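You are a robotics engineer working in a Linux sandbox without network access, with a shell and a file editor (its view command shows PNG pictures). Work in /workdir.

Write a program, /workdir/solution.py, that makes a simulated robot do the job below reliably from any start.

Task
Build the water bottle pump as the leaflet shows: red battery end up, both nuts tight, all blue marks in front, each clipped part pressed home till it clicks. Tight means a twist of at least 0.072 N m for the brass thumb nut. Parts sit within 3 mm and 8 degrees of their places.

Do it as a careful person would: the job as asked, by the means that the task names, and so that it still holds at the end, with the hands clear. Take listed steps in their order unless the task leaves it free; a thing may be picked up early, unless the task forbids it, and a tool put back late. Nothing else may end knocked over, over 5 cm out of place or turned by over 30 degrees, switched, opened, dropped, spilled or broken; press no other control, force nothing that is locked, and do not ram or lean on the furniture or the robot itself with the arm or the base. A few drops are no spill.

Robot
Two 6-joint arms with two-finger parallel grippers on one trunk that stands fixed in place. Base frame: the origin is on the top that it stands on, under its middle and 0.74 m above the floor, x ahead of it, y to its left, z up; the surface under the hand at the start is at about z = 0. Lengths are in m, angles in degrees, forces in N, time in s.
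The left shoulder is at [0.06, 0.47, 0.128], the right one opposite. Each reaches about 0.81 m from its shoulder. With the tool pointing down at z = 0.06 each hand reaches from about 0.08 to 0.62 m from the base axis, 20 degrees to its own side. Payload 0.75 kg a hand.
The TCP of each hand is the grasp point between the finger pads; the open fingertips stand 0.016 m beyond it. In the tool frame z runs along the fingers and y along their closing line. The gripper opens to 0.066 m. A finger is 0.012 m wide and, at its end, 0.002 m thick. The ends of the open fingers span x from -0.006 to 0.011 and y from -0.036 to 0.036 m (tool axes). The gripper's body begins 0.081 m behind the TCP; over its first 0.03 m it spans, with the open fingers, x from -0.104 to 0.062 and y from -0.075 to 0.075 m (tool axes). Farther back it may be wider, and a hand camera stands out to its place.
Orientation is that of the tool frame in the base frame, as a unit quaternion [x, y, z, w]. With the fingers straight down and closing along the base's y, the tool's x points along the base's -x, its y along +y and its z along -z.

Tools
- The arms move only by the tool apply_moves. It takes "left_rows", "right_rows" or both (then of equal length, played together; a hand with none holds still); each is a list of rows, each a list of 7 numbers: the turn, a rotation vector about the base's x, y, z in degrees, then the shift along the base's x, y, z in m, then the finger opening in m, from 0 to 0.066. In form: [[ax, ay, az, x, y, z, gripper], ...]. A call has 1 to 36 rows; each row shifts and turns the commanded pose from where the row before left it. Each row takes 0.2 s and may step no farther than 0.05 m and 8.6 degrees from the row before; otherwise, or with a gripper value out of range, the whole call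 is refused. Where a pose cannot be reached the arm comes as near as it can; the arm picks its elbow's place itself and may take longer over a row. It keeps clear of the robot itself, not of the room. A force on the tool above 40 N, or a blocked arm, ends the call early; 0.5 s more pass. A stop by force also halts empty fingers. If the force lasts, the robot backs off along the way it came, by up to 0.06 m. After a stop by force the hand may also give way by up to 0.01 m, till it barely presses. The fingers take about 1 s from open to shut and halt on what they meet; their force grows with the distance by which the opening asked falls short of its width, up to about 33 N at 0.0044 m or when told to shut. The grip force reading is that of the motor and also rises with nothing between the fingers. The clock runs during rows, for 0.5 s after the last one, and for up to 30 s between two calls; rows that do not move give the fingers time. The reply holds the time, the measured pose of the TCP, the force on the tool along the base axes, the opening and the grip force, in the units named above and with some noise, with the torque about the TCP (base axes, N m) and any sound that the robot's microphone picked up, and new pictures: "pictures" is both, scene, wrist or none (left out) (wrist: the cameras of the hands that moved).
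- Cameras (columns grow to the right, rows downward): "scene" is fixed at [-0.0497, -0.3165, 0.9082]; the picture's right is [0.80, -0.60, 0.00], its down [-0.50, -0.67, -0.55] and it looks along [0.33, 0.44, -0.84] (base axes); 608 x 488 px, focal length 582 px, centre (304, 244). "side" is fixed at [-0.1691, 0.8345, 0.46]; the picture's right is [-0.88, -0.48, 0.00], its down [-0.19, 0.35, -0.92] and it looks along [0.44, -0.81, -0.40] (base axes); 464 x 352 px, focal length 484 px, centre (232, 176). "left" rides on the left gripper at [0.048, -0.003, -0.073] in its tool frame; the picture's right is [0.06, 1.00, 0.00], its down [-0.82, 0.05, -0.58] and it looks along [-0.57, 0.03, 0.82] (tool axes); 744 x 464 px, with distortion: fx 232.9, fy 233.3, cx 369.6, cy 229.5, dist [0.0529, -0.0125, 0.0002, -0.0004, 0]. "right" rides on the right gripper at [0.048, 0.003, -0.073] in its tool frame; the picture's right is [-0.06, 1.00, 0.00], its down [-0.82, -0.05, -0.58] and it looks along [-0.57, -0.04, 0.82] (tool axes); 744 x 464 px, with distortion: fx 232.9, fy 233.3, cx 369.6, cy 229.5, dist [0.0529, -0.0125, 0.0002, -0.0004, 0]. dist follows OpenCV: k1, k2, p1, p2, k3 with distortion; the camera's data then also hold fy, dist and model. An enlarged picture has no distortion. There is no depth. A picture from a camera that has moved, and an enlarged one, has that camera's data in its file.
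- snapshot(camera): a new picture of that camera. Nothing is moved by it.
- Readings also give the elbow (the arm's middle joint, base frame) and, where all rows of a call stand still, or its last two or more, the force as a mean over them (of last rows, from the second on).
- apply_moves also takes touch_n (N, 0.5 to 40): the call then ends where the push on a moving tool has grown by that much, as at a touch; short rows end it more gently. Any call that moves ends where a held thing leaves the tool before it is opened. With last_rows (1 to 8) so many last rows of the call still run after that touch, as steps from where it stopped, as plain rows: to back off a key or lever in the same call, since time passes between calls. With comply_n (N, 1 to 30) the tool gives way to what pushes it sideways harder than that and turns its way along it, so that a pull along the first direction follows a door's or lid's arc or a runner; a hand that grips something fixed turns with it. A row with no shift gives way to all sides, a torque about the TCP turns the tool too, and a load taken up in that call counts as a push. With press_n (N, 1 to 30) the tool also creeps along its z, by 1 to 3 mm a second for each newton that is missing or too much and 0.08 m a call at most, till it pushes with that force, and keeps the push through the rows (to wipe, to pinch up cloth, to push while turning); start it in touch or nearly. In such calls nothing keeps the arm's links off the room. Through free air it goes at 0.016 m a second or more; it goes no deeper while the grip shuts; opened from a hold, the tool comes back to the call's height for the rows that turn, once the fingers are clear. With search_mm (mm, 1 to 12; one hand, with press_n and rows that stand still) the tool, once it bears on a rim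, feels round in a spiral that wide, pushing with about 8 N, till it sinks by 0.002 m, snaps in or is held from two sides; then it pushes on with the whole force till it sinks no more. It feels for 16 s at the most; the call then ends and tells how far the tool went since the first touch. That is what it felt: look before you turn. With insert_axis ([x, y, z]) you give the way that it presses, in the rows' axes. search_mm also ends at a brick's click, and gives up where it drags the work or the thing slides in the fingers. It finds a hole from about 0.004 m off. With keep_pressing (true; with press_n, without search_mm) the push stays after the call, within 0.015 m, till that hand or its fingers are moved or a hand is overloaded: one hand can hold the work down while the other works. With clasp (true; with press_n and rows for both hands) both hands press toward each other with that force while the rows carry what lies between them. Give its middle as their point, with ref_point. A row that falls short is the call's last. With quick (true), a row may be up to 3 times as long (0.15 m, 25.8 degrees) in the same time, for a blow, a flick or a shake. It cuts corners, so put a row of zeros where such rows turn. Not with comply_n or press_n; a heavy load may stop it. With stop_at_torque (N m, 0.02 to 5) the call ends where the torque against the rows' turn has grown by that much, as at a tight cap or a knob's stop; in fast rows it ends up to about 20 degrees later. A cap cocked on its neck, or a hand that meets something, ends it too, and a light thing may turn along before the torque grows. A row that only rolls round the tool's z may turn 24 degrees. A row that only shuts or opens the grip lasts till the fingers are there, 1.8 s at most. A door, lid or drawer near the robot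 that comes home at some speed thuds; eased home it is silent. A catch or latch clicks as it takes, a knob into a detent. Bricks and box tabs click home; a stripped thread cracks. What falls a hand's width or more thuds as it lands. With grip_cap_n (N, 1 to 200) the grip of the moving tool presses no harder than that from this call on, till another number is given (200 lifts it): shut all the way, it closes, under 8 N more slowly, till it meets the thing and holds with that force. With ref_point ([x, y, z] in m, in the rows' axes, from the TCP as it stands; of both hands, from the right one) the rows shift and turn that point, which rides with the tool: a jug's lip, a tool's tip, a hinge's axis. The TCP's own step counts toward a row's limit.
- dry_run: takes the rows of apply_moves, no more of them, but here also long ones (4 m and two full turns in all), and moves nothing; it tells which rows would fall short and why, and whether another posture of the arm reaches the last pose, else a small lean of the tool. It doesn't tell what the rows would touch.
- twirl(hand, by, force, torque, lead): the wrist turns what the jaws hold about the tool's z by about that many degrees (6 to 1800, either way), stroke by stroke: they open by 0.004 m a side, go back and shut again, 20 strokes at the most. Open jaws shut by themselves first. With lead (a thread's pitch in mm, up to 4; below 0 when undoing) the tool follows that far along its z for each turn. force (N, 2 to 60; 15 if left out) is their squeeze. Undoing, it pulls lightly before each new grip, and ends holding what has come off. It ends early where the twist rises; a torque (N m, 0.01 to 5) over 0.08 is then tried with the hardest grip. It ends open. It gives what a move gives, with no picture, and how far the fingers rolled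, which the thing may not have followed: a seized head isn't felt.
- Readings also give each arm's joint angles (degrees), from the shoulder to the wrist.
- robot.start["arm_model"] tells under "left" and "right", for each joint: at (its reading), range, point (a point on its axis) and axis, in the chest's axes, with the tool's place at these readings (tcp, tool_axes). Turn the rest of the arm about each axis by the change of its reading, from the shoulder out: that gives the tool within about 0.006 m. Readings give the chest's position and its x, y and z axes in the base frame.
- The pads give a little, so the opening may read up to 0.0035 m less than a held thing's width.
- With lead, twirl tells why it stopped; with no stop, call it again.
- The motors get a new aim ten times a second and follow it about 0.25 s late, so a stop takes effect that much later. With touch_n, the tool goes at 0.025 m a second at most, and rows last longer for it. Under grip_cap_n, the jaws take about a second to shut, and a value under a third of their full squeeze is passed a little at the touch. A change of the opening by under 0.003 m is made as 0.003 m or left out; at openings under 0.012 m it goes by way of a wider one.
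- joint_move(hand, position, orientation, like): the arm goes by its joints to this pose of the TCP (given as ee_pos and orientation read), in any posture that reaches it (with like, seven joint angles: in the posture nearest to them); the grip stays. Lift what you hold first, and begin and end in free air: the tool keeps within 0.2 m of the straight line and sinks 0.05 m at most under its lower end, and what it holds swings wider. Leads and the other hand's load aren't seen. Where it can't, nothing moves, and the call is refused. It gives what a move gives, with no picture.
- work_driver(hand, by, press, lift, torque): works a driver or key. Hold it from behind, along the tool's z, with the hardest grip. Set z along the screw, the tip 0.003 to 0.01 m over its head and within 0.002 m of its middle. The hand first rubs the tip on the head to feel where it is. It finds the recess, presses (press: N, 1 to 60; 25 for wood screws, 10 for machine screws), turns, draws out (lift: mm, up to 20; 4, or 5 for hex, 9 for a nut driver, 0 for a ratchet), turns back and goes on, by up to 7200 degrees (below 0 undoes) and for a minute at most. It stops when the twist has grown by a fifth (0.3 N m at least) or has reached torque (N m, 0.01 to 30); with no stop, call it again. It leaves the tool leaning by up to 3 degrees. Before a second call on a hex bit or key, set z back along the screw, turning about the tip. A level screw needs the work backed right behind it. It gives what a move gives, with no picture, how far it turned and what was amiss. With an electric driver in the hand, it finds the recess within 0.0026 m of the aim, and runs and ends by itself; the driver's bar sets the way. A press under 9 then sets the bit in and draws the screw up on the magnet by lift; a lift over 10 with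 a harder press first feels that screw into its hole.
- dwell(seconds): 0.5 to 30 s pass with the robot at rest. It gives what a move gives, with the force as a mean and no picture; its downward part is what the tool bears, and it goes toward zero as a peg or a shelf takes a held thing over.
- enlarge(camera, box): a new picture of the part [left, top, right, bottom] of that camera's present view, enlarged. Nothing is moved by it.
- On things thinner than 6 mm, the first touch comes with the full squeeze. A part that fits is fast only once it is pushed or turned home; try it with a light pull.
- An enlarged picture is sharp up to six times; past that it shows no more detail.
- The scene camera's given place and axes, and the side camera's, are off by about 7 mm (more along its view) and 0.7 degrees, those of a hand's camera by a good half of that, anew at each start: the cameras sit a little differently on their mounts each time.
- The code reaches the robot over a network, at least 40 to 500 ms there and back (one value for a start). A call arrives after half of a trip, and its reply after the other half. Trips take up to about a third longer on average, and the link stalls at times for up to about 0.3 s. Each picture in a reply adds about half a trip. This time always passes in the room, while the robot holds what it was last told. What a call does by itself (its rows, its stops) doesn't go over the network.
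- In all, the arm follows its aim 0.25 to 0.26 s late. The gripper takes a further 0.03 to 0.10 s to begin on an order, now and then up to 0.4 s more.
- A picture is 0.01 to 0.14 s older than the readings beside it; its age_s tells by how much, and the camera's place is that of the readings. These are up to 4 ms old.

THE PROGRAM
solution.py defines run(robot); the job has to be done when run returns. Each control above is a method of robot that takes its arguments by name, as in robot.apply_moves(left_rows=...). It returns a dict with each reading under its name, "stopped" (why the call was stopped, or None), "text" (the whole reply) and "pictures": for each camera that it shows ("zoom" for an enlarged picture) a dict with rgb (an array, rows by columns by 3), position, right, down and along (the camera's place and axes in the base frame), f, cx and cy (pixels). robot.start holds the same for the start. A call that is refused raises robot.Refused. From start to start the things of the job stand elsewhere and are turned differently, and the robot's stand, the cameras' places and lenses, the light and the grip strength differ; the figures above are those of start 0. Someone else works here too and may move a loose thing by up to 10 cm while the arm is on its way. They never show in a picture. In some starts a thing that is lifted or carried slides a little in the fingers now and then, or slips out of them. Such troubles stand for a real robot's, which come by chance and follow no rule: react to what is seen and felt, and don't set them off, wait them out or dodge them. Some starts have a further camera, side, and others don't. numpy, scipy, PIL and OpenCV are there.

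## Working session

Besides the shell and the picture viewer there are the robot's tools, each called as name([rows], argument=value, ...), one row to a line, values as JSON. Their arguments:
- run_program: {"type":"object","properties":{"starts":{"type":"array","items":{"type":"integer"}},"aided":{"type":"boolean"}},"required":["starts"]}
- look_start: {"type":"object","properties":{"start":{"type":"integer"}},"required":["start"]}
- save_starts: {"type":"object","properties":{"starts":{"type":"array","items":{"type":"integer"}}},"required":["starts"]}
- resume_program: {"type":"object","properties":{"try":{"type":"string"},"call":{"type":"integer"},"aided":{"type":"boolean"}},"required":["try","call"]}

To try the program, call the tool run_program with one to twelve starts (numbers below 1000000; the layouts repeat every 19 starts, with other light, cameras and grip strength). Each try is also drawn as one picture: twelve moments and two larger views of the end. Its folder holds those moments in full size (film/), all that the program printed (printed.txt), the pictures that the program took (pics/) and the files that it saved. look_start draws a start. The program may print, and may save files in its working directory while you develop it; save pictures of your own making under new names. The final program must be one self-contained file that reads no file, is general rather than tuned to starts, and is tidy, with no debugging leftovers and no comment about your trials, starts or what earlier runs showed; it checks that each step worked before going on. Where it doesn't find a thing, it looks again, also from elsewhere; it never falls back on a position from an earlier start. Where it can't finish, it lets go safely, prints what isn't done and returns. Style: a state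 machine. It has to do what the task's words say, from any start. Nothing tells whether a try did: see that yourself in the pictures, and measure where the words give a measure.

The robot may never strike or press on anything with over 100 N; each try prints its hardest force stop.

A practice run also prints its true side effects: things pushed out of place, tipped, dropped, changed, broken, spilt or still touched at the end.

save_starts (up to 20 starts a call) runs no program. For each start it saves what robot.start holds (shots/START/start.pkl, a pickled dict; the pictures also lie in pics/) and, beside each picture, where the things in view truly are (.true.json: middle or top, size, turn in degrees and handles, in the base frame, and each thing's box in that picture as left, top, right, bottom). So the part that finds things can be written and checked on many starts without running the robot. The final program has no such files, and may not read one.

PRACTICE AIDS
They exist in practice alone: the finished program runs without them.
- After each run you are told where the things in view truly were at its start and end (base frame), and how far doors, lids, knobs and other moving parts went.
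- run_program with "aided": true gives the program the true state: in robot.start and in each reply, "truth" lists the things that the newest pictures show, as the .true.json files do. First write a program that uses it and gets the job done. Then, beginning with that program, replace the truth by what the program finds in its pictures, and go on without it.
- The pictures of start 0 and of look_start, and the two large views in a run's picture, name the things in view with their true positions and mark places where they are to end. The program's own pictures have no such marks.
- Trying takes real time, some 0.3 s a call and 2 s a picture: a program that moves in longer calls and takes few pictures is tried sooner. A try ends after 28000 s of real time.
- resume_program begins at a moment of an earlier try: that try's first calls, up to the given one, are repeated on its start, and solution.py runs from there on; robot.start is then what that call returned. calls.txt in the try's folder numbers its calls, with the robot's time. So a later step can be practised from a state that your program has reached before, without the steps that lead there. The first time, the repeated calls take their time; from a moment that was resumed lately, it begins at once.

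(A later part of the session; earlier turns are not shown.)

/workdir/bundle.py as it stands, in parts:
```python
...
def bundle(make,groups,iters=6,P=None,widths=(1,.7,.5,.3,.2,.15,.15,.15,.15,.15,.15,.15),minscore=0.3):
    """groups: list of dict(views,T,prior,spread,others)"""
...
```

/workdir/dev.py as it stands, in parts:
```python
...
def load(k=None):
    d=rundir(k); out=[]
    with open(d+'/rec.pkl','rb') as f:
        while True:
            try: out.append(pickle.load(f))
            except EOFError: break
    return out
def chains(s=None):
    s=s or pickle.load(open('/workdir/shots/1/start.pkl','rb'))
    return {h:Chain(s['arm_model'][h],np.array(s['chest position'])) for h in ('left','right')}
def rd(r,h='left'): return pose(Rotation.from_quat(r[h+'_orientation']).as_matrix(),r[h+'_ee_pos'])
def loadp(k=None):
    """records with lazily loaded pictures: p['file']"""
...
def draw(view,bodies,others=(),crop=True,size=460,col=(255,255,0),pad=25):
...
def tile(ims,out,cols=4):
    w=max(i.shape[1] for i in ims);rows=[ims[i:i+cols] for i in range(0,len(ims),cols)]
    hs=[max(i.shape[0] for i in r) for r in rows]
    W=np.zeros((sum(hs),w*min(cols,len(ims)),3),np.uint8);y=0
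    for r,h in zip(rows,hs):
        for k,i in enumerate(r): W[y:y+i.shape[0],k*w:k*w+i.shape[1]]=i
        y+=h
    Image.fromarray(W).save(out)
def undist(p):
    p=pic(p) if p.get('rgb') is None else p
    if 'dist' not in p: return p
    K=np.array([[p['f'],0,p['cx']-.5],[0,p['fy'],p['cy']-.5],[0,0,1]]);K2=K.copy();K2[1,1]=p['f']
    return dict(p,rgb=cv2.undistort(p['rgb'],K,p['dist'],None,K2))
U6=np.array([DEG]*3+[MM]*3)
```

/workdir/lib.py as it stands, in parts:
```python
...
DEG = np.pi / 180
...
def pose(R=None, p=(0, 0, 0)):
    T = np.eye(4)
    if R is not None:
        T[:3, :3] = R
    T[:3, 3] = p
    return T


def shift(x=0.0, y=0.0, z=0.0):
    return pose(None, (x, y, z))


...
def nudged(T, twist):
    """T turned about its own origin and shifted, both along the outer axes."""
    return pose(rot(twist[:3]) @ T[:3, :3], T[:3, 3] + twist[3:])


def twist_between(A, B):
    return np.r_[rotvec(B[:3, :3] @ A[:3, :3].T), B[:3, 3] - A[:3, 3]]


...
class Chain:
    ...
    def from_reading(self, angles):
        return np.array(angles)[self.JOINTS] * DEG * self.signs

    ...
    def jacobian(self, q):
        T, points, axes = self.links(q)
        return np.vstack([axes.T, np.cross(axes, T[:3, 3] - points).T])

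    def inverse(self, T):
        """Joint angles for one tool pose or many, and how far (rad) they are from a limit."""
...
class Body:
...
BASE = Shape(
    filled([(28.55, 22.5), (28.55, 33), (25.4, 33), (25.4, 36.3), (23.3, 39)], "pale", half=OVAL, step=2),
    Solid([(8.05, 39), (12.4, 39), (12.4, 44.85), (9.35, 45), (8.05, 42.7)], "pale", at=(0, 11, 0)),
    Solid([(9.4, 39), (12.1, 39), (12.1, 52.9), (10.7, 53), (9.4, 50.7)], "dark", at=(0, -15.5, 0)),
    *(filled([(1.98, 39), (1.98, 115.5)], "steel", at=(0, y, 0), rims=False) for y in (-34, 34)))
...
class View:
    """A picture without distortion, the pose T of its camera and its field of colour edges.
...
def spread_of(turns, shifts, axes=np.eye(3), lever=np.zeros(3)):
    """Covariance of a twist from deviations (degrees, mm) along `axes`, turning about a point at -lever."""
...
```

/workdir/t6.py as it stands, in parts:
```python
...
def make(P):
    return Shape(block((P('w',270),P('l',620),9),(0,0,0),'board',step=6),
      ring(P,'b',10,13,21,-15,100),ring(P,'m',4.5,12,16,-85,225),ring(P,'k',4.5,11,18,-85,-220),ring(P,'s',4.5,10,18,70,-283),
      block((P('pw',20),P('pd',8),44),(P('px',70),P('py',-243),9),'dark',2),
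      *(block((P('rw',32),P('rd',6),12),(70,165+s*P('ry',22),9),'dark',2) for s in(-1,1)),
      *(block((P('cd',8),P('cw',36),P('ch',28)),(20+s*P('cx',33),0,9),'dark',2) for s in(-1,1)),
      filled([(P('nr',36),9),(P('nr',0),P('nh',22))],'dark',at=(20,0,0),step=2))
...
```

```bash
cd /workdir && ls runs/002_start0/pics | head -30; cat mont.py; cat exp/sysid.py
```

```text
000_left.json
000_left.png
000_right.json
000_right.png
000_scene.json
000_scene.png
000_side.json
000_side.png
001_zoom.json
001_zoom.png
002_zoom.json
002_zoom.png
003_zoom.json
003_zoom.png
004_zoom.json
004_zoom.png
005_zoom.json
005_zoom.png
006_zoom.json
006_zoom.png
007_zoom.json
007_zoom.png
008_zoom.json
008_zoom.png
009_zoom.json
009_zoom.png
010_zoom.json
010_zoom.png
import sys
from PIL import Image
def mont(files,out,cols=3,rot=False,scale=1):
    ims=[Image.open(f).convert('RGB') for f in files]
    if rot: ims=[i.rotate(180) for i in ims]
    if scale!=1: ims=[i.resize((int(i.width*scale),int(i.height*scale)),Image.LANCZOS) for i in ims]
    w=max(i.width for i in ims);h=max(i.height for i in ims)
    rows=(len(ims)+cols-1)//cols
    W=Image.new('RGB',(w*min(cols,len(ims)),h*rows))
    for k,i in enumerate(ims): W.paste(i,(w*(k%cols),h*(k//cols)))
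    W.save(out)
if __name__=='__main__':
    mont(sys.argv[4:],sys.argv[1],int(sys.argv[2]),scale=float(sys.argv[3]))
def run(robot):
    robot=Rec(robot); s=robot.start
    rng=np.random.default_rng(0)
    C={h:Chain(s['arm_model'][h],np.array(s['chest position'])) for h in ('left','right')}
    DOWN=np.diag([-1.,1,-1]);cmd={};out=[]
    home={'left':pose(rot(EZ*-.3)@DOWN,[.345,.12,.2]),'right':pose(rot(EZ*.3)@DOWN,[.40,-.40,.16])}
    def jm(h,T):
        robot.joint_move(hand=h,position=T[:3,3].tolist(),orientation=Rotation.from_matrix(T[:3,:3]).as_quat().tolist());cmd[h]=T
    def go(Q,tag,n=1,still=0):
        kw={};q0={h:C[h].inverse(cmd[h])[0] for h in C}
        for h in C:
            P=[cmd[h]]+[C[h].forward(q0[h]+(Q[h]-q0[h])*i/n) for i in range(1,n+1)];cmd[h]=P[-1]
            kw[h+'_rows']=[[*(t[:3]/DEG),*t[3:],0.066] for t in (twist_between(a,b) for a,b in zip(P,P[1:]))]+[[0]*6+[.066]]*still
        r=robot.apply_moves(**kw);r.pop('pictures');out.append((tag,q0,dict(Q),r))
    jm('right',home['right']);jm('left',home['left'])
    H={h:C[h].inverse(home[h])[0] for h in C};Q=dict(H)
    d=np.array([1,1,-1,1,1,1])*DEG
    for sg,step,n in ((1,.02,24),(-1,.07,20),(1,.2,16)):
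        Q={h:Q[h]+sg*2*d for h in C};go(Q,'pre',3,2)
        for i in range(n):
            Q={h:Q[h]+sg*step*d for h in C};go(Q,f's{step}',1,1)
    for n in (1,4):
      for i in range(12):
        Q={h:H[h]+rng.normal(size=6)*0.3*DEG for h in C}
        go({h:Q[h]-2*d for h in C},'back',1);go(Q,f'app{n}',n,1)
    for i in range(25):
        Q={h:C[h].inverse(nudged(home[h],np.r_[rng.uniform(-.5,.5,3),rng.uniform(-.1,0.02),rng.uniform(0,.15)*(1 if h=='left' else -1),rng.uniform(0,.05)]))[0] for h in C}
        if all(C[h].inverse(C[h].forward(Q[h]))[1]>0.02 for h in C): go(Q,'big',14,1)
    _pk.dump(out,open('out.pkl','wb'))
```

```bash
cd /workdir && python3 mont.py v/a.png 3 0.8 runs/002_start0/pics/00[1-9]_zoom.png
```

```text
(no output)
```

View /workdir/v/a.png

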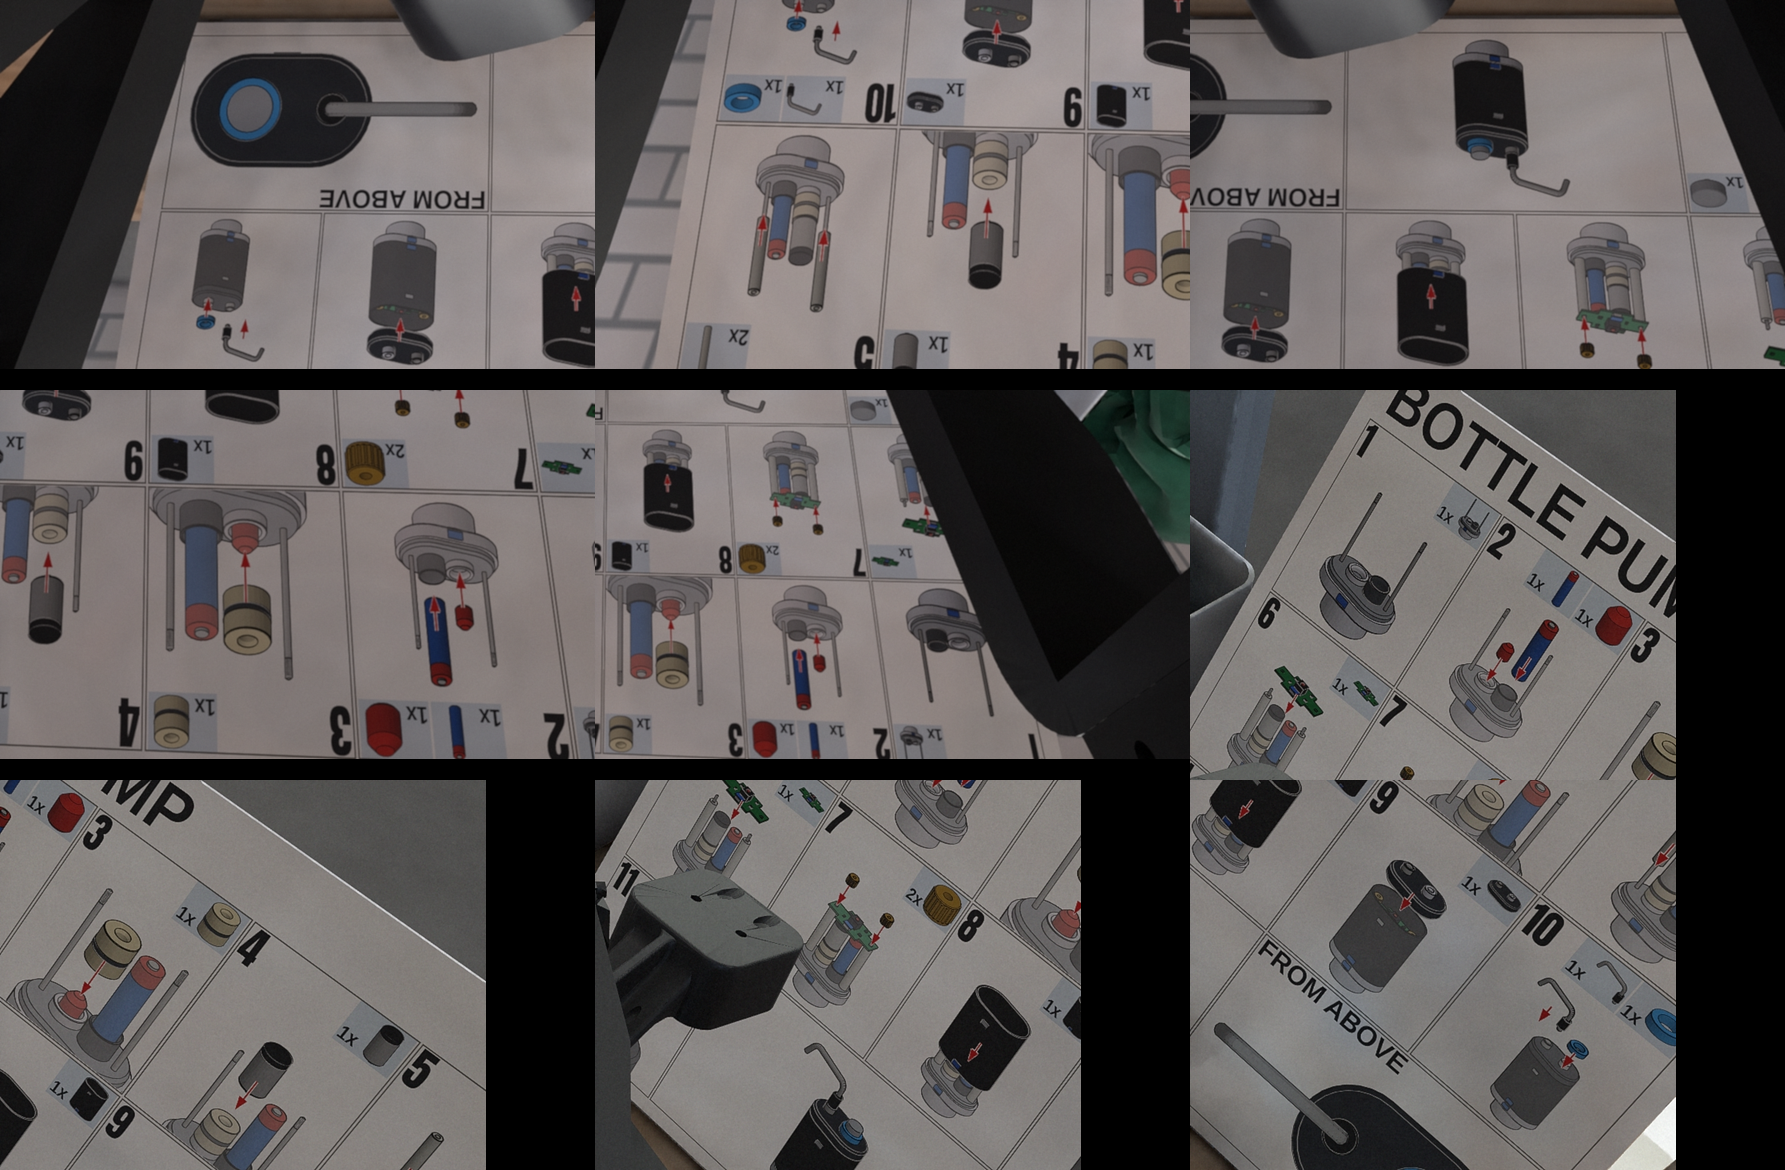

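```bash
cd /workdir && sed -i "s/ring(P,'k',4.5,11,18,-85,-220)/ring(P,'k',4.5,11,18,-85,-245)/" t6.py && cat > t7.py <<'E'
from t6 import *
out=pickle.load(open('v/cal.pkl','rb'));G=[]
for (run,h),L in out.items():
    R=loadp(run);y=.035 if run=='5:4' else .085
    for d in L[::2]:
        if d['score']>0.68:
            v=View(undist(R[d['i']-1][2]['pictures'][h]),d['true']);v.clear[185:]=0;T=shift(.325,y)
            G.append(dict(views=[v],T=T,prior=T,spread=spread_of(.03,.1),others=[Body(BASE,shift(.345,y,.009))]))
print(len(G))
P=bundle(make,G,iters=7,widths=(2.5,2,1.5,1,.7,.5,.4),minscore=0.1)
sh=make(P)
tile([draw(g['views'][0],[Body(sh,g['T'])],size=900,crop=False)[:300] for g in G[1:60:8]],'v/a.png',2)
E
time python3 t7.py
```

```text
56
0 score [0.32 0.4  0.48] step 2.283
1 score [0.42 0.5  0.62] step 1.322
2 score [0.43 0.52 0.64] step 0.381
3 score [0.44 0.53 0.63] step 0.167
4 score [0.46 0.54 0.63] step 0.122
5 score [0.46 0.53 0.63] step 0.182
6 score [0.46 0.54 0.63] step 0.226
w=268.39 l=617.41 bi=9.45 bo=12.70 bh=20.09 bx=-14.86 by=100.08 mi=4.39 mo=12.89 mh=15.59 mx=-84.83 my=224.67 ki=3.61 ko=10.40 kh=16.23 kx=-85.07 ky=-244.75 si=3.92 so=9.17 sh=17.58 sx=69.71 sy=-282.75 pw=16.24 pd=5.17 px=69.49 py=-245.41 rw=32.20 rd=7.39 ry=23.13 cd=9.27 cw=33.80 ch=28.09 cx=33.23 nr=35.91 nh=22.72
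real	0m47.307s
user	0m53.633s
sys	0m0.428s
```

View /workdir/v/a.png

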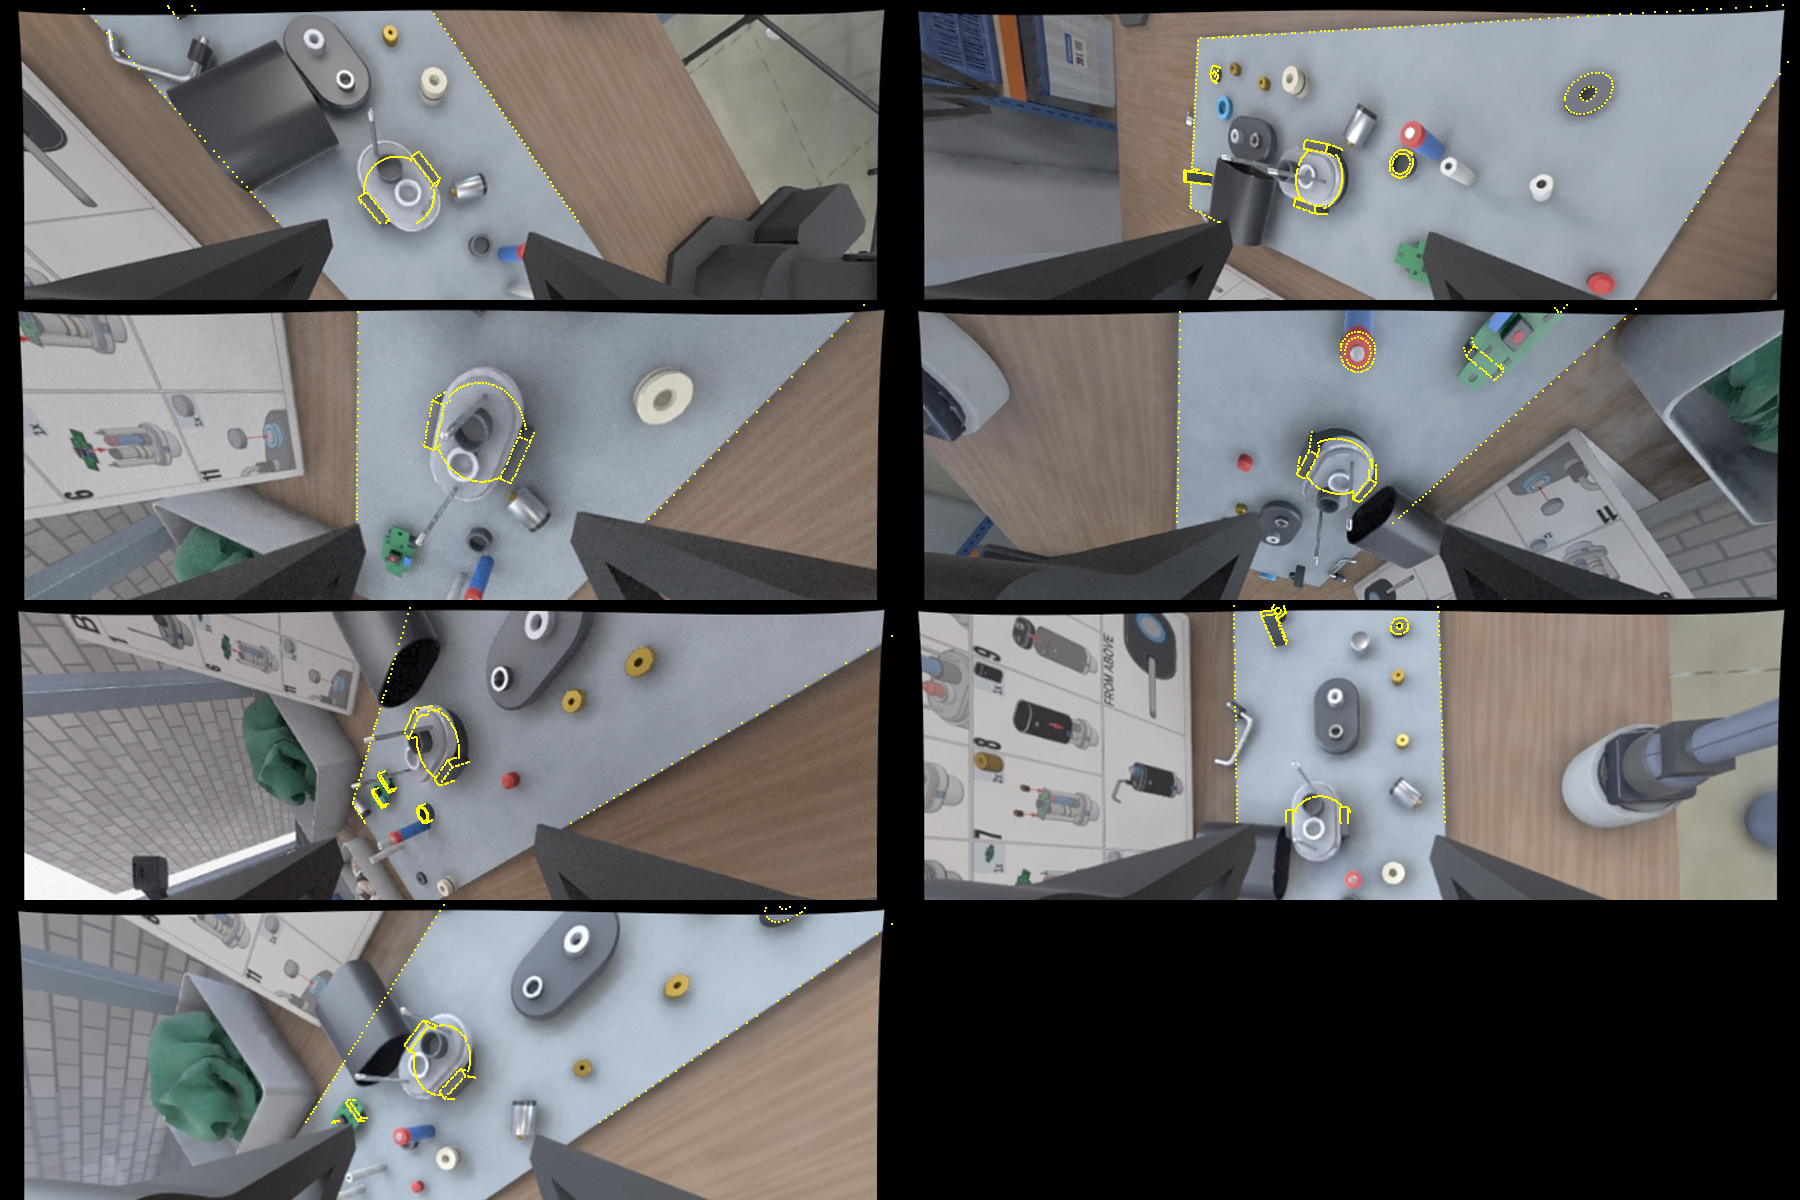

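```bash
cd /workdir && cat > t8.py <<'E'
from dev import *
for run in ('6:2','6:3'):
  R=load(run);C=chains(R[0][2])
  if run=='6:2':
    print({k:v for k,v in R[5][2].items() if k!='pictures'}); print(R[0][2]['pictures']['left'],C['left'].limits/DEG,C['left'].crook/DEG)
  for h in C:
    D=[];c=C[h]
    for n,kw,r in R:
        if n=='joint_move' and kw['hand']==h: cmd=pose(Rotation.from_quat(kw['orientation']).as_matrix(),kw['position'])
        if n=='apply_moves':
            for row in kw[h+'_rows']: cmd=nudged(cmd,np.array(row[:6])*([DEG]*3+[1]*3))
            q=c.inverse(rd(r,h))[0];D.append([q-c.inverse(cmd)[0],c.jacobian(q).T@np.r_[r[h+'_ft_torque'],r[h+'_contact_force']]])
    D=np.array(D);print(run,h,len(D))
    print(np.array([[*np.polyfit(D[:,0,j],D[:,1,j],1),np.corrcoef(D[:,0,j],D[:,1,j])[0,1]] for j in range(6)]).T)
    if h=='left' and run=='6:2': print((D[:,0]/DEG).T)
E
python3 t8.py
```

```text
{'stopped': None, 'text': "time_s: 6.5\nleft_ee_pos: [0.3591, 0.1342, 0.1862]\nleft_orientation: [0.15, 0.988, 0.031, -0.012]\nleft_contact_force: [-4.5, 4.3, -1.0]\nleft_ft_torque: [-0.03, 0.03, 0.04]\nleft_grip_width: 0.0659\nleft_grip_force: 0.1\nleft_joint angles: [49.1, 20.7, 0.0, 69.7, -1.8, 93.0, 31.8]\nleft_elbow: [0.166, 0.3479, 0.3878]\nright_ee_pos: [0.3953, -0.3845, 0.1515]\nright_orientation: [-0.145, 0.989, 0.014, -0.028]\nright_contact_force: [-4.1, -2.0, -1.5]\nright_ft_torque: [-0.01, -0.08, 0.06]\nright_grip_width: 0.0659\nright_grip_force: 0.1\nright_joint angles: [13.3, 1.3, 0.0, 103.3, 1.8, 78.6, -3.8]\nright_elbow: [0.1249, -0.4551, 0.4269]\nleft joints allow a turn about the tool's z of: [200.0, -140.0]\nright joints allow a turn about the tool's z of: [170.0, -170.0]\nchest position: [0.0001, -0.0, 0.1279]\nchest axes: [[1.0, 0.0, 0.0],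 [0.0, 1.0, 0.0], [0.0, 0.0, 1.0]]", 'time_s': 6.5, 'left_ee_pos': [0.3591, 0.1342, 0.1862], 'left_orientation': [0.15, 0.988, 0.031, -0.012], 'left_contact_force': [-4.5, 4.3, -1.0], 'left_ft_torque': [-0.03, 0.03, 0.04], 'left_grip_width': 0.0659, 'left_grip_force': 0.1, 'left_joint angles': [49.1, 20.7, 0.0, 69.7, -1.8, 93.0, 31.8], 'left_elbow': [0.166, 0.3479, 0.3878], 'right_ee_pos': [0.3953, -0.3845, 0.1515], 'right_orientation': [-0.145, 0.989, 0.014, -0.028], 'right_contact_force': [-4.1, -2.0, -1.5], 'right_ft_torque': [-0.01, -0.08, 0.06], 'right_grip_width': 0.0659, 'right_grip_force': 0.1, 'right_joint angles': [13.3, 1.3, 0.0, 103.3, 1.8, 78.6, -3.8], 'right_elbow': [0.1249, -0.4551, 0.4269], "left joints allow a turn about the tool's z of": [200.0, -140.0], "right joints allow a turn about the tool's z of": [170.0, -170.0], 'chest position': [0.0001, -0.0, 0.1279], 'chest axes': [[1.0, 0.0, 0.0], [0.0, 1.0, 0.0], [0.0, 0.0, 1.0]]}
{'position': array([0.3 , 0.22, 0.31]), 'right': array([-0.06,  1.  ,  0.01]), 'down': array([0.83, 0.04, 0.56]), 'along': array([ 0.56,  0.04, -0.83]), 'f': 232.9, 'cx': 369.6, 'cy': 229.5, 'fy': 233.3, 'dist': array([ 0.05, -0.01,  0.  , -0.  ,  0.  ]), 'model': 'radial', 'age_s': 0.044, 'rgb': None} [[-175.  175.]
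 [-104.   70.]
 [   2.  178.]
 [-175.  175.]
 [-105.  126.]
 [-175.  175.]] 11.231338462011042
6:2 left 63
[[  16.11  -19.19  144.96   25.51 -187.2    15.36]
 [   0.04    0.51   -1.55    0.04   -0.08    0.  ]
 [   0.31   -0.65    0.91    0.57   -0.75    0.8 ]]
[[-0.27 -0.29 -0.31 -0.33 -0.34 -0.23 -0.24 -0.26 -0.2  -0.22 -0.24 -0.21 -0.24 -0.27 -0.24 -0.26 -0.28 -0.24 -0.26 -0.28 -0.33 -0.35 -0.37 -0.28 -0.3   0.19  0.14  0.16  0.18  0.31  0.32  0.35
   0.31  0.16  0.22  0.29  0.28  0.31  0.23  0.28  0.34  0.31  0.34  0.35  0.45  0.48 -0.35 -0.37 -0.41 -0.28 -0.35 -0.15 -0.18 -0.31 -0.14 -0.35 -0.29 -0.32 -0.22 -0.42 -0.25 -0.22 -0.27]
 [ 0.15  0.14  0.12  0.1   0.38  0.36  0.32  0.3   0.29  0.27  0.25  0.22  0.58  0.63  0.66  0.64  0.62  0.53  0.51  0.49  0.73  0.71  0.69  0.75  0.73  1.97  1.88  1.86  1.92  1.7   1.75  1.84
   1.84  1.99  1.97  1.87  1.9   1.96  2.05  1.99  2.05  1.99  1.98  2.04  1.88  1.83  0.32  0.45  0.37  0.22  0.26  0.12  0.52  0.41  0.37  0.49  0.31  0.33  0.19  0.51  0.29  0.35  0.53]
 [ 1.4   1.45  1.47  1.49  1.19  1.15  1.2   1.22  1.23  1.25  1.27  1.32  0.91  0.83  0.8   0.82  0.84  0.96  0.98  1.    0.8   0.82  0.84  0.81  0.83 -0.05  0.07  0.2   0.14  0.36  0.32  0.18
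   0.28  0.03  0.02  0.14  0.13  0.07 -0.15  0.01 -0.04 -0.04 -0.07 -0.16  0.04  0.16  1.33  1.1   1.24  1.49  1.39  1.53  1.05  1.22  1.14  1.26  1.37  1.37  1.47  1.1   1.28  1.22  1.05]
 [-0.19 -0.21 -0.23 -0.25 -0.27 -0.28 -0.3  -0.32 -0.34 -0.36 -0.38 -0.39 -0.14 -0.07 -0.18 -0.2  -0.22 -0.24 -0.26 -0.28 -0.12 -0.14 -0.16 -0.24 -0.26  0.15  0.29  0.28  0.35 -0.08 -0.02  0.05
   0.12  0.18 -0.08 -0.01  0.13  0.2   0.11 -0.16 -0.09  0.06  0.04  0.11 -0.23 -0.16 -0.21 -0.21 -0.15 -0.17 -0.34 -0.43 -0.26 -0.26 -0.51 -0.03 -0.22 -0.36 -0.38 -0.03 -0.19 -0.27 -0.33]
 [-0.19 -0.26 -0.28 -0.3  -0.29 -0.26 -0.29 -0.31 -0.33 -0.35 -0.37 -0.41  0.    0.09 -0.01 -0.03 -0.05 -0.27 -0.29 -0.31 -0.06 -0.08 -0.1  -0.06 -0.08 -0.01 -0.05  0.    0.07 -0.15 -0.1   0.02
  -0.    0.17  0.11  0.16  0.13  0.2   0.41  0.23  0.29  0.34  0.37  0.46  0.27  0.26 -0.42 -0.07 -0.26 -0.57 -0.4  -0.54 -0.2  -0.16 -0.16 -0.34 -0.48 -0.38 -0.57 -0.13 -0.32 -0.29 -0.12]
 [-0.27 -0.28 -0.19 -0.21 -0.23 -0.11 -0.13 -0.15 -0.09 -0.11 -0.13 -0.09 -0.22 -0.25 -0.22 -0.24 -0.26 -0.11 -0.13 -0.15 -0.19 -0.21 -0.23 -0.14 -0.16  0.14 -0.02 -0.01  0.02  0.14  0.16  0.18
   0.14 -0.    0.05  0.12  0.11  0.14  0.07  0.11  0.17  0.14  0.18  0.18  0.29  0.32 -0.26 -0.28 -0.31 -0.18 -0.14 -0.04 -0.06 -0.18 -0.01 -0.06 -0.13 -0.03 -0.03 -0.19 -0.02 -0.2  -0.24]]
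6:2 right 63
[[  18.99  -18.98  140.61   35.03 -129.46    9.19]
 [   0.01    0.38   -1.19    0.03    0.04    0.  ]
 [   0.53   -0.66    0.96    0.64   -0.74    0.73]]
6:3 left 63
[[  10.31  -17.47  136.47   23.86 -108.6    14.93]
 [  -0.01    0.58   -1.21   -0.01    0.09    0.01]
 [   0.19   -0.66    0.82    0.57   -0.35    0.8 ]]
6:3 right 63
[[  21.04  -14.05  157.68   39.48 -111.74    7.4 ]
 [   0.07    0.38   -1.19    0.05    0.22   -0.01]
 [   0.46   -0.51    0.9     0.49   -0.54    0.76]]
```

```bash
cd /workdir && cat > t8.py <<'E'
from dev import *
R=load('6:2');C=chains(R[0][2]);h='left';c=C[h];p=None
for n,kw,r in R[:52]:
    if n=='joint_move' and kw['hand']==h: cmd=pose(Rotation.from_quat(kw['orientation']).as_matrix(),kw['position'])
    if n=='apply_moves':
        for row in kw[h+'_rows']: cmd=nudged(cmd,np.array(row[:6])*([DEG]*3+[1]*3))
        q=c.inverse(rd(r,h))[0];q2=C['right'].inverse(rd(r,'right'))[0]
        if p is not None: print(r['time_s'],(q-p)/DEG,np.array(r[h+'_contact_force']),(q2-p2)/DEG,np.array(r['right_contact_force']))
        p=q;p2=q2
E
python3 t8.py
```

```text
5.5 [ 0.01  0.01  0.03  0.   -0.05  0.01] [-3.9  3.8 -1.2] [0. 0. 0. 0. 0. 0.] [-4.7 -1.4 -1.6]
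6.5 [-0.   -0.    0.    0.   -0.    0.11] [-4.5  4.3 -1. ] [0. 0. 0. 0. 0. 0.] [-4.1 -2.  -1.5]
7.4 [0. 0. 0. 0. 0. 0.] [-3.7  4.7 -1.5] [ 0.07  0.06 -0.12  0.01  0.05  0.18] [-5.5 -2.3 -2.1]
8.4 [ 0.    0.3  -0.32  0.    0.03  0.  ] [-4.9  5.  -2.9] [0. 0. 0. 0. 0. 0.] [-4.1 -1.7 -1.1]
9.4 [ 0.13 -0.   -0.06  0.01  0.05  0.13] [-3.9  3.4 -2.5] [0. 0. 0. 0. 0. 0.] [-4.4 -1.3 -2.1]
10.4 [ 0.01 -0.02  0.03  0.   -0.01  0.01] [-5.1  5.  -1.7] [0. 0. 0. 0. 0. 0.] [-3.7 -1.7 -1.3]
11.3 [0. 0. 0. 0. 0. 0.] [-4.   5.2 -2.7] [ 0.17 -0.01  0.03  0.01 -0.03  0.16] [-3.9 -1.9 -1.1]
12.3 [ 0.08  0.01 -0.01  0.    0.    0.08] [-3.9  3.2 -1.1] [0. 0. 0. 0. 0. 0.] [-2.5 -2.2 -0.1]
13.3 [0. 0. 0. 0. 0. 0.] [-2.9  2.7 -1.3] [0. 0. 0. 0. 0. 0.] [-2.9 -1.5 -1.1]
14.3 [0. 0. 0. 0. 0. 0.] [-2.8  3.3 -0.4] [ 0.11  0.24 -0.17  0.03  0.15  0.1 ] [-3.6 -1.4 -1.9]
15.2 [ 0.05 -0.01  0.03  0.   -0.02  0.05] [-3.   3.1 -0.5] [0. 0. 0. 0. 0. 0.] [-3.3 -1.6 -2.3]
16.2 [-0.01  0.38 -0.43  0.27  0.44 -0.11] [-4.2  3.4 -1.6] [ 0.04 -0.02 -0.02 -0.01 -0.08  0.04] [-4.  -0.9 -1.6]
17.2 [-0.01  0.07 -0.1   0.09  0.11 -0.01] [-4.3  4.  -1.3] [0. 0. 0. 0. 0. 0.] [-3.9 -1.3 -1.6]
18.2 [ 0.05  0.05 -0.05 -0.08 -0.08  0.05] [-2.7  3.  -0.9] [0. 0. 0. 0. 0. 0.] [-4.6 -1.4 -1.8]
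19.1 [0. 0. 0. 0. 0. 0.] [-2.6  3.4 -0.7] [0. 0. 0. 0. 0. 0.] [-4.1 -1.6 -1.2]
20.1 [0. 0. 0. 0. 0. 0.] [-2.9  2.3 -1.2] [ 0.12  0.09 -0.11  0.02  0.13  0.12] [-4.3 -1.3 -2.5]
21.1 [ 0.06 -0.07  0.1  -0.01 -0.2   0.17] [-1.3  0.8 -0.1] [0. 0. 0. 0. 0. 0.] [-3.4 -2.2 -1.1]
22.1 [0. 0. 0. 0. 0. 0.] [-1.  -0.5  0.9] [0. 0. 0. 0. 0. 0.] [-3.9 -2.4 -1.4]
23.0 [0. 0. 0. 0. 0. 0.] [-1.5  0.6  0. ] [0. 0. 0. 0. 0. 0.] [-3.9 -1.3 -0.6]
24.0 [-0.03  0.26 -0.22  0.19  0.27 -0.02] [-3.7  4.9 -2. ] [ 0.02  0.05 -0.1   0.    0.05  0.02] [-3.4 -2.1 -1.5]
25.0 [0. 0. 0. 0. 0. 0.] [-3.1  3.  -1.7] [0. 0. 0. 0. 0. 0.] [-4.6 -1.4 -1.5]
26.0 [0. 0. 0. 0. 0. 0.] [-3.4  3.1 -1.7] [0. 0. 0. 0. 0. 0.] [-3.8 -2.6 -0.8]
26.9 [ 0.11  0.07 -0.06 -0.07  0.07  0.11] [-4.3  3.8 -1.6] [ 0.17 -0.01 -0.04  0.14  0.15  0.15] [-4.6 -0.3 -1.8]
27.9 [0. 0. 0. 0. 0. 0.] [-4.4  4.3 -2.4] [0. 0. 0. 0. 0. 0.] [-5.2 -1.5 -1.3]
29.5 [-1.51 -0.75  1.12 -1.59 -1.93 -1.7 ] [ 5.2 -5.4  1.5] [-1.35 -0.62  0.58 -1.83 -1.17 -1.63] [4.6 2.1 0.3]
30.5 [-0.12 -0.16  0.19  0.07 -0.11 -0.23] [ 4.8 -6.2  1.4] [0. 0. 0. 0. 0. 0.] [4.8 1.1 1.1]
31.4 [-0.05 -0.09  0.2  -0.08 -0.02 -0.06] [ 5.5 -4.7  2.5] [-0.23 -0.54  0.62 -0.06 -0.88 -0.1 ] [ 3.8  1.8 -0.2]
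32.4 [-0.04 -0.01  0.01 -0.   -0.   -0.04] [ 3.3 -2.6  0.4] [ 0.   -0.02  0.02  0.   -0.    0.  ] [2.8 0.8 0.9]
33.4 [ 0.06 -0.29  0.29 -0.5  -0.29  0.05] [ 5.2 -4.9  1.5] [-0.04 -0.04 -0.01 -0.    0.05 -0.16] [4.9 2.  0.6]
34.4 [-0.05 -0.02  0.03 -0.   -0.01 -0.05] [ 4.  -2.8 -0.4] [-0.2   0.01 -0.01 -0.    0.   -0.2 ] [4.9 1.2 0.3]
35.4 [-0.04  0.02 -0.07 -0.    0.05 -0.04] [ 2.5 -2.5 -0.1] [-0.06 -0.02 -0.01 -0.    0.03 -0.06] [ 4.3  2.1 -0.3]
36.3 [-0.11 -0.07  0.17 -0.   -0.1  -0.11] [ 4.  -2.5  0.7] [-0.17 -0.14  0.15 -0.   -0.01 -0.17] [4.5 1.4 0.5]
37.3 [-0.22  0.08 -0.18 -0.01  0.1  -0.22] [ 2.5 -1.7 -0.1] [-0.19  0.04 -0.02 -0.   -0.01 -0.19] [4.2 1.3 0.6]
38.3 [-0.01 -0.08  0.07 -0.33 -0.13 -0.01] [ 5.1 -5.3  1.3] [ 0.02 -0.28  0.28 -0.37 -0.32 -0.02] [5.3 1.  0.3]
39.2 [-0.   -0.17  0.19 -0.   -0.01 -0.  ] [ 4.9 -6.1  2.2] [0. 0. 0. 0. 0. 0.] [ 3.8  1.9 -0.1]
40.2 [-0.08 -0.04  0.06  0.07 -0.1  -0.08] [ 4.8 -4.5  1.7] [-0.09 -0.09  0.03 -0.    0.06 -0.09] [5.  1.4 0.9]
41.2 [-0.04 -0.01  0.01 -0.   -0.   -0.04] [ 3.4 -3.7  1. ] [0. 0. 0. 0. 0. 0.] [ 3.9  2.  -0.4]
42.2 [-0.14  0.01 -0.15 -0.17  0.15 -0.14] [ 3.7 -4.8  1.5] [-0.16 -0.    0.06 -0.   -0.06 -0.16] [4.9 0.8 0.9]
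43.2 [-0.03 -0.13  0.23 -0.33 -0.25 -0.02] [ 3.7 -5.4  1.1] [-0.02 -0.27  0.28 -0.37 -0.34 -0.04] [4.1 0.9 0.4]
44.1 [-0.01 -0.01  0.02 -0.   -0.01 -0.01] [ 3.9 -3.6  0.7] [-0.05 -0.1   0.07 -0.    0.02 -0.05] [3.8 2.2 0.6]
45.1 [-0.1  -0.13  0.06  0.07 -0.02 -0.1 ] [ 4.6 -5.6  1. ] [-0.05 -0.02 -0.02 -0.    0.04 -0.05] [3.9 1.3 1.9]
46.1 [-0.04 -0.08  0.04 -0.09 -0.04 -0.04] [ 4.  -5.4  1.7] [-0.17  0.04 -0.03 -0.   -0.01 -0.17] [3.9 1.2 0.1]
47.1 [-0.06 -0.   -0.01 -0.    0.02 -0.06] [ 3.4 -4.4  0.9] [-0.22 -0.    0.03 -0.   -0.02 -0.22] [4.3 1.  0.3]
48.0 [ 0.03 -0.24  0.27 -0.41 -0.26  0.04] [ 5.  -5.9  1.4] [-0.01 -0.27  0.25 -0.37 -0.31 -0.03] [5.1 0.2 1. ]
49.0 [-0.04 -0.11  0.19 -0.   -0.08 -0.04] [ 4.1 -5.7  1.8] [ 0.02 -0.01  0.02  0.   -0.    0.02] [ 3.3  1.3 -0.4]
50.6 [ 1.17  0.48 -0.83  1.96  1.31  1.42] [-4.6  5.3 -2.2] [ 1.31  1.06 -1.13  1.9   1.92  1.44] [-3.7 -0.8 -2.5]
51.6 [ 0.17  0.34 -0.42  0.2   0.56  0.18] [-3.4  4.2 -1.6] [ 0.14  0.04 -0.    0.13 -0.04  0.23] [-3.5 -1.2 -1.3]
52.5 [ 0.17  0.12 -0.06  0.26  0.    0.17] [-4.8  4.5 -2.2] [ 0.31  0.21 -0.29  0.15  0.29  0.28] [-4.7 -0.6 -2.1]
```

```bash
cd /workdir && cat > t8.py <<'E'
from dev import *
R=load('6:2');C=chains(R[0][2]);h='left';c=C[h];p=None
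for n,kw,r in R[:48]:
    if n=='apply_moves':
        T=rd(r,h);q=c.from_reading(r[h+'_joint angles'])
        if p is not None: print(twist_between(p,T)/U6,(q-q0)/DEG,(c.inverse(T)[0]-q)/DEG)
        p=T;q0=q
print(kw[h+'_rows'][0])
E
python3 t8.py
```

```text
[ 0.   0.   0.   0.1  0.  -0.3] [0. 0. 0. 0. 0. 0.] [-0.02 -0.11  0.16  0.01 -0.09 -0.13]
[-0.    0.   -0.11  0.    0.    0.  ] [0. 0. 0. 0. 0. 0.] [-0.02 -0.11  0.16  0.01 -0.09 -0.02]
[0. 0. 0. 0. 0. 0.] [0. 0. 0. 0. 0. 0.] [-0.02 -0.11  0.16  0.01 -0.09 -0.02]
[ 0.   0.   0.   0.9 -1.  -0.7] [ 0.   0.2 -0.2  0.   0.   0. ] [-0.02 -0.02  0.04  0.01 -0.07 -0.01]
[0.  0.  0.  0.8 0.7 0.3] [0.1 0.  0.  0.  0.1 0.1] [ 0.01 -0.02 -0.02  0.02 -0.12  0.02]
[0.  0.  0.  0.  0.1 0. ] [0. 0. 0. 0. 0. 0.] [ 0.02 -0.04  0.01  0.02 -0.13  0.03]
[0. 0. 0. 0. 0. 0.] [0. 0. 0. 0. 0. 0.] [ 0.02 -0.04  0.01  0.02 -0.13  0.03]
[0.  0.  0.  0.5 0.4 0. ] [0.1 0.  0.  0.  0.  0.1] [ 0.   -0.03  0.    0.02 -0.12  0.01]
[0. 0. 0. 0. 0. 0.] [0. 0. 0. 0. 0. 0.] [ 0.   -0.03  0.    0.02 -0.12  0.01]
[0. 0. 0. 0. 0. 0.] [0. 0. 0. 0. 0. 0.] [ 0.   -0.03  0.    0.02 -0.12  0.01]
[ 0.   0.   0.   0.3  0.3 -0.1] [0.1 0.  0.  0.  0.  0.1] [-0.05 -0.04  0.03  0.03 -0.15 -0.04]
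[ 0.47  0.04  0.11  0.9   0.3  -0.7 ] [ 0.   0.4 -0.4  0.2  0.3  0. ] [-0.06 -0.06  0.    0.1  -0.01 -0.15]
[ 0.11 -0.02 -0.    0.2   0.1   0.  ] [0.  0.  0.  0.1 0.  0. ] [-0.07  0.01 -0.1   0.09  0.09 -0.15]
[-0.11  0.02  0.    0.4  -0.3  -0.2 ] [ 0.   0.   0.   0.  -0.1  0. ] [-0.02  0.06 -0.15  0.    0.11 -0.11]
[0. 0. 0. 0. 0. 0.] [0. 0. 0. 0. 0. 0.] [-0.02  0.06 -0.15  0.    0.11 -0.11]
[0. 0. 0. 0. 0. 0.] [0. 0. 0. 0. 0. 0.] [-0.02  0.06 -0.15  0.    0.11 -0.11]
[-0.13 -0.09 -0.12  0.5   0.1   0.  ] [ 0.   0.   0.   0.  -0.1  0. ] [ 0.04 -0.01 -0.05 -0.    0.02  0.06]
[0. 0. 0. 0. 0. 0.] [0.  0.  0.  0.  0.  0.1] [ 0.04 -0.01 -0.05 -0.    0.02 -0.04]
[0. 0. 0. 0. 0. 0.] [0. 0. 0. 0. 0. 0.] [ 0.04 -0.01 -0.05 -0.    0.02 -0.04]
[ 0.36  0.06 -0.    0.4   0.2  -0.9 ] [ 0.1  0.3 -0.4  0.1  0.4  0. ] [-0.08 -0.04  0.13  0.08 -0.12 -0.06]
[0. 0. 0. 0. 0. 0.] [0. 0. 0. 0. 0. 0.] [-0.08 -0.04  0.13  0.08 -0.12 -0.06]
[0. 0. 0. 0. 0. 0.] [0. 0. 0. 0. 0. 0.] [-0.08 -0.04  0.13  0.08 -0.12 -0.06]
[ 0.02  0.11  0.    0.5   0.4  -0.3 ] [0.  0.1 0.  0.  0.  0.1] [ 0.03 -0.07  0.08  0.02 -0.05 -0.05]
[0. 0. 0. 0. 0. 0.] [0. 0. 0. 0. 0. 0.] [ 0.03 -0.07  0.08  0.02 -0.05 -0.05]
[ -2.19   0.09   0.15 -11.9  -13.    -0.2 ] [-1.4 -0.8  1.2 -1.6 -2.  -1.7] [-0.09 -0.02 -0.    0.03  0.02 -0.05]
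[-0.02 -0.12  0.11 -0.8  -0.1   0.3 ] [-0.1 -0.2  0.1  0.   0.  -0.1] [-0.1   0.02  0.09  0.1  -0.09 -0.18]
[ 0.02  0.11  0.   -1.    0.1  -0.3 ] [-0.1 -0.1  0.3  0.  -0.1 -0.1] [-0.06  0.03 -0.01  0.02 -0.01 -0.13]
[ 0.   0.   0.  -0.3 -0.2  0. ] [-0.1  0.   0.   0.   0.  -0.1] [-0.    0.02 -0.    0.02 -0.02 -0.08]
[-0.55  0.2   0.01 -1.2  -0.6   0.8 ] [ 0.  -0.2  0.2 -0.5 -0.2  0. ] [ 0.05 -0.08  0.09  0.02 -0.11 -0.03]
[ 0.   0.   0.  -0.4 -0.2  0. ] [ 0.   0.   0.1  0.   0.  -0.1] [-0.   -0.1   0.02  0.01 -0.12  0.02]
[ 0.   0.   0.  -0.2 -0.3  0.2] [-0.1  0.   0.   0.   0.   0. ] [ 0.05 -0.08 -0.05  0.01 -0.07 -0.02]
[ 0.   0.   0.  -0.9 -0.3 -0.3] [-0.1  0.   0.   0.   0.  -0.1] [ 0.04 -0.15  0.12  0.01 -0.17 -0.03]
[ 0.   0.   0.  -1.1 -1.4  0.3] [-0.2  0.   0.   0.   0.  -0.2] [ 0.03 -0.07 -0.07  0.   -0.06 -0.05]
[-0.32  0.16  0.01 -0.9  -0.9   0.3 ] [ 0.  -0.1  0.  -0.4 -0.1  0. ] [ 0.01 -0.05  0.    0.07 -0.09 -0.06]
[ 0.   0.   0.  -0.5  0.6  0.4] [ 0.  -0.2  0.1  0.   0.   0. ] [ 0.01 -0.02  0.09  0.07 -0.11 -0.07]
[-0.02 -0.11 -0.   -0.2  -0.3   0.  ] [ 0.   0.   0.   0.  -0.1  0. ] [-0.06 -0.06  0.15  0.14 -0.11 -0.14]
[ 0.   0.   0.  -0.3 -0.2  0. ] [-0.1  0.   0.   0.   0.  -0.1] [-0.01 -0.07  0.16  0.14 -0.12 -0.09]
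[-0.1   0.13  0.   -1.3  -1.1   0.7 ] [-0.2  0.   0.   0.   0.  -0.2] [ 0.05 -0.06  0.01 -0.02  0.03 -0.03]
[-0.32  0.16  0.01 -1.1  -0.8  -0.2 ] [ 0.  -0.2  0.2 -0.4 -0.2  0. ] [ 0.02  0.01  0.04  0.04 -0.02 -0.05]
[ 0.   0.   0.  -0.1  0.   0. ] [0. 0. 0. 0. 0. 0.] [ 0.01  0.    0.06  0.04 -0.03 -0.06]
[-0.02 -0.11 -0.   -0.6  -0.1   0.7 ] [ 0.  -0.1  0.1  0.   0.  -0.1] [-0.09 -0.03  0.03  0.12 -0.05 -0.06]
[-0.11  0.02  0.   -0.5  -0.3   0.4 ] [-0.1  0.   0.   0.   0.   0. ] [-0.02 -0.11  0.07  0.03 -0.09 -0.1 ]
[ 0.   0.   0.  -0.4 -0.3  0.1] [-0.1  0.   0.   0.   0.  -0.1] [ 0.02 -0.11  0.05  0.03 -0.08 -0.06]
[-0.44  0.18  0.01 -1.1  -0.5   0.5 ] [ 0.  -0.3  0.3 -0.3 -0.3  0. ] [ 0.05 -0.05  0.02 -0.08 -0.03 -0.03]
[np.float64(-0.09815950865579096), np.float64(0.012904787505778769), np.float64(-0.00041890188691295183), np.float64(-0.0006769273565919165), np.float64(-0.0004243901802991612), np.float64(0.00018723041900237103), 0.066]
```

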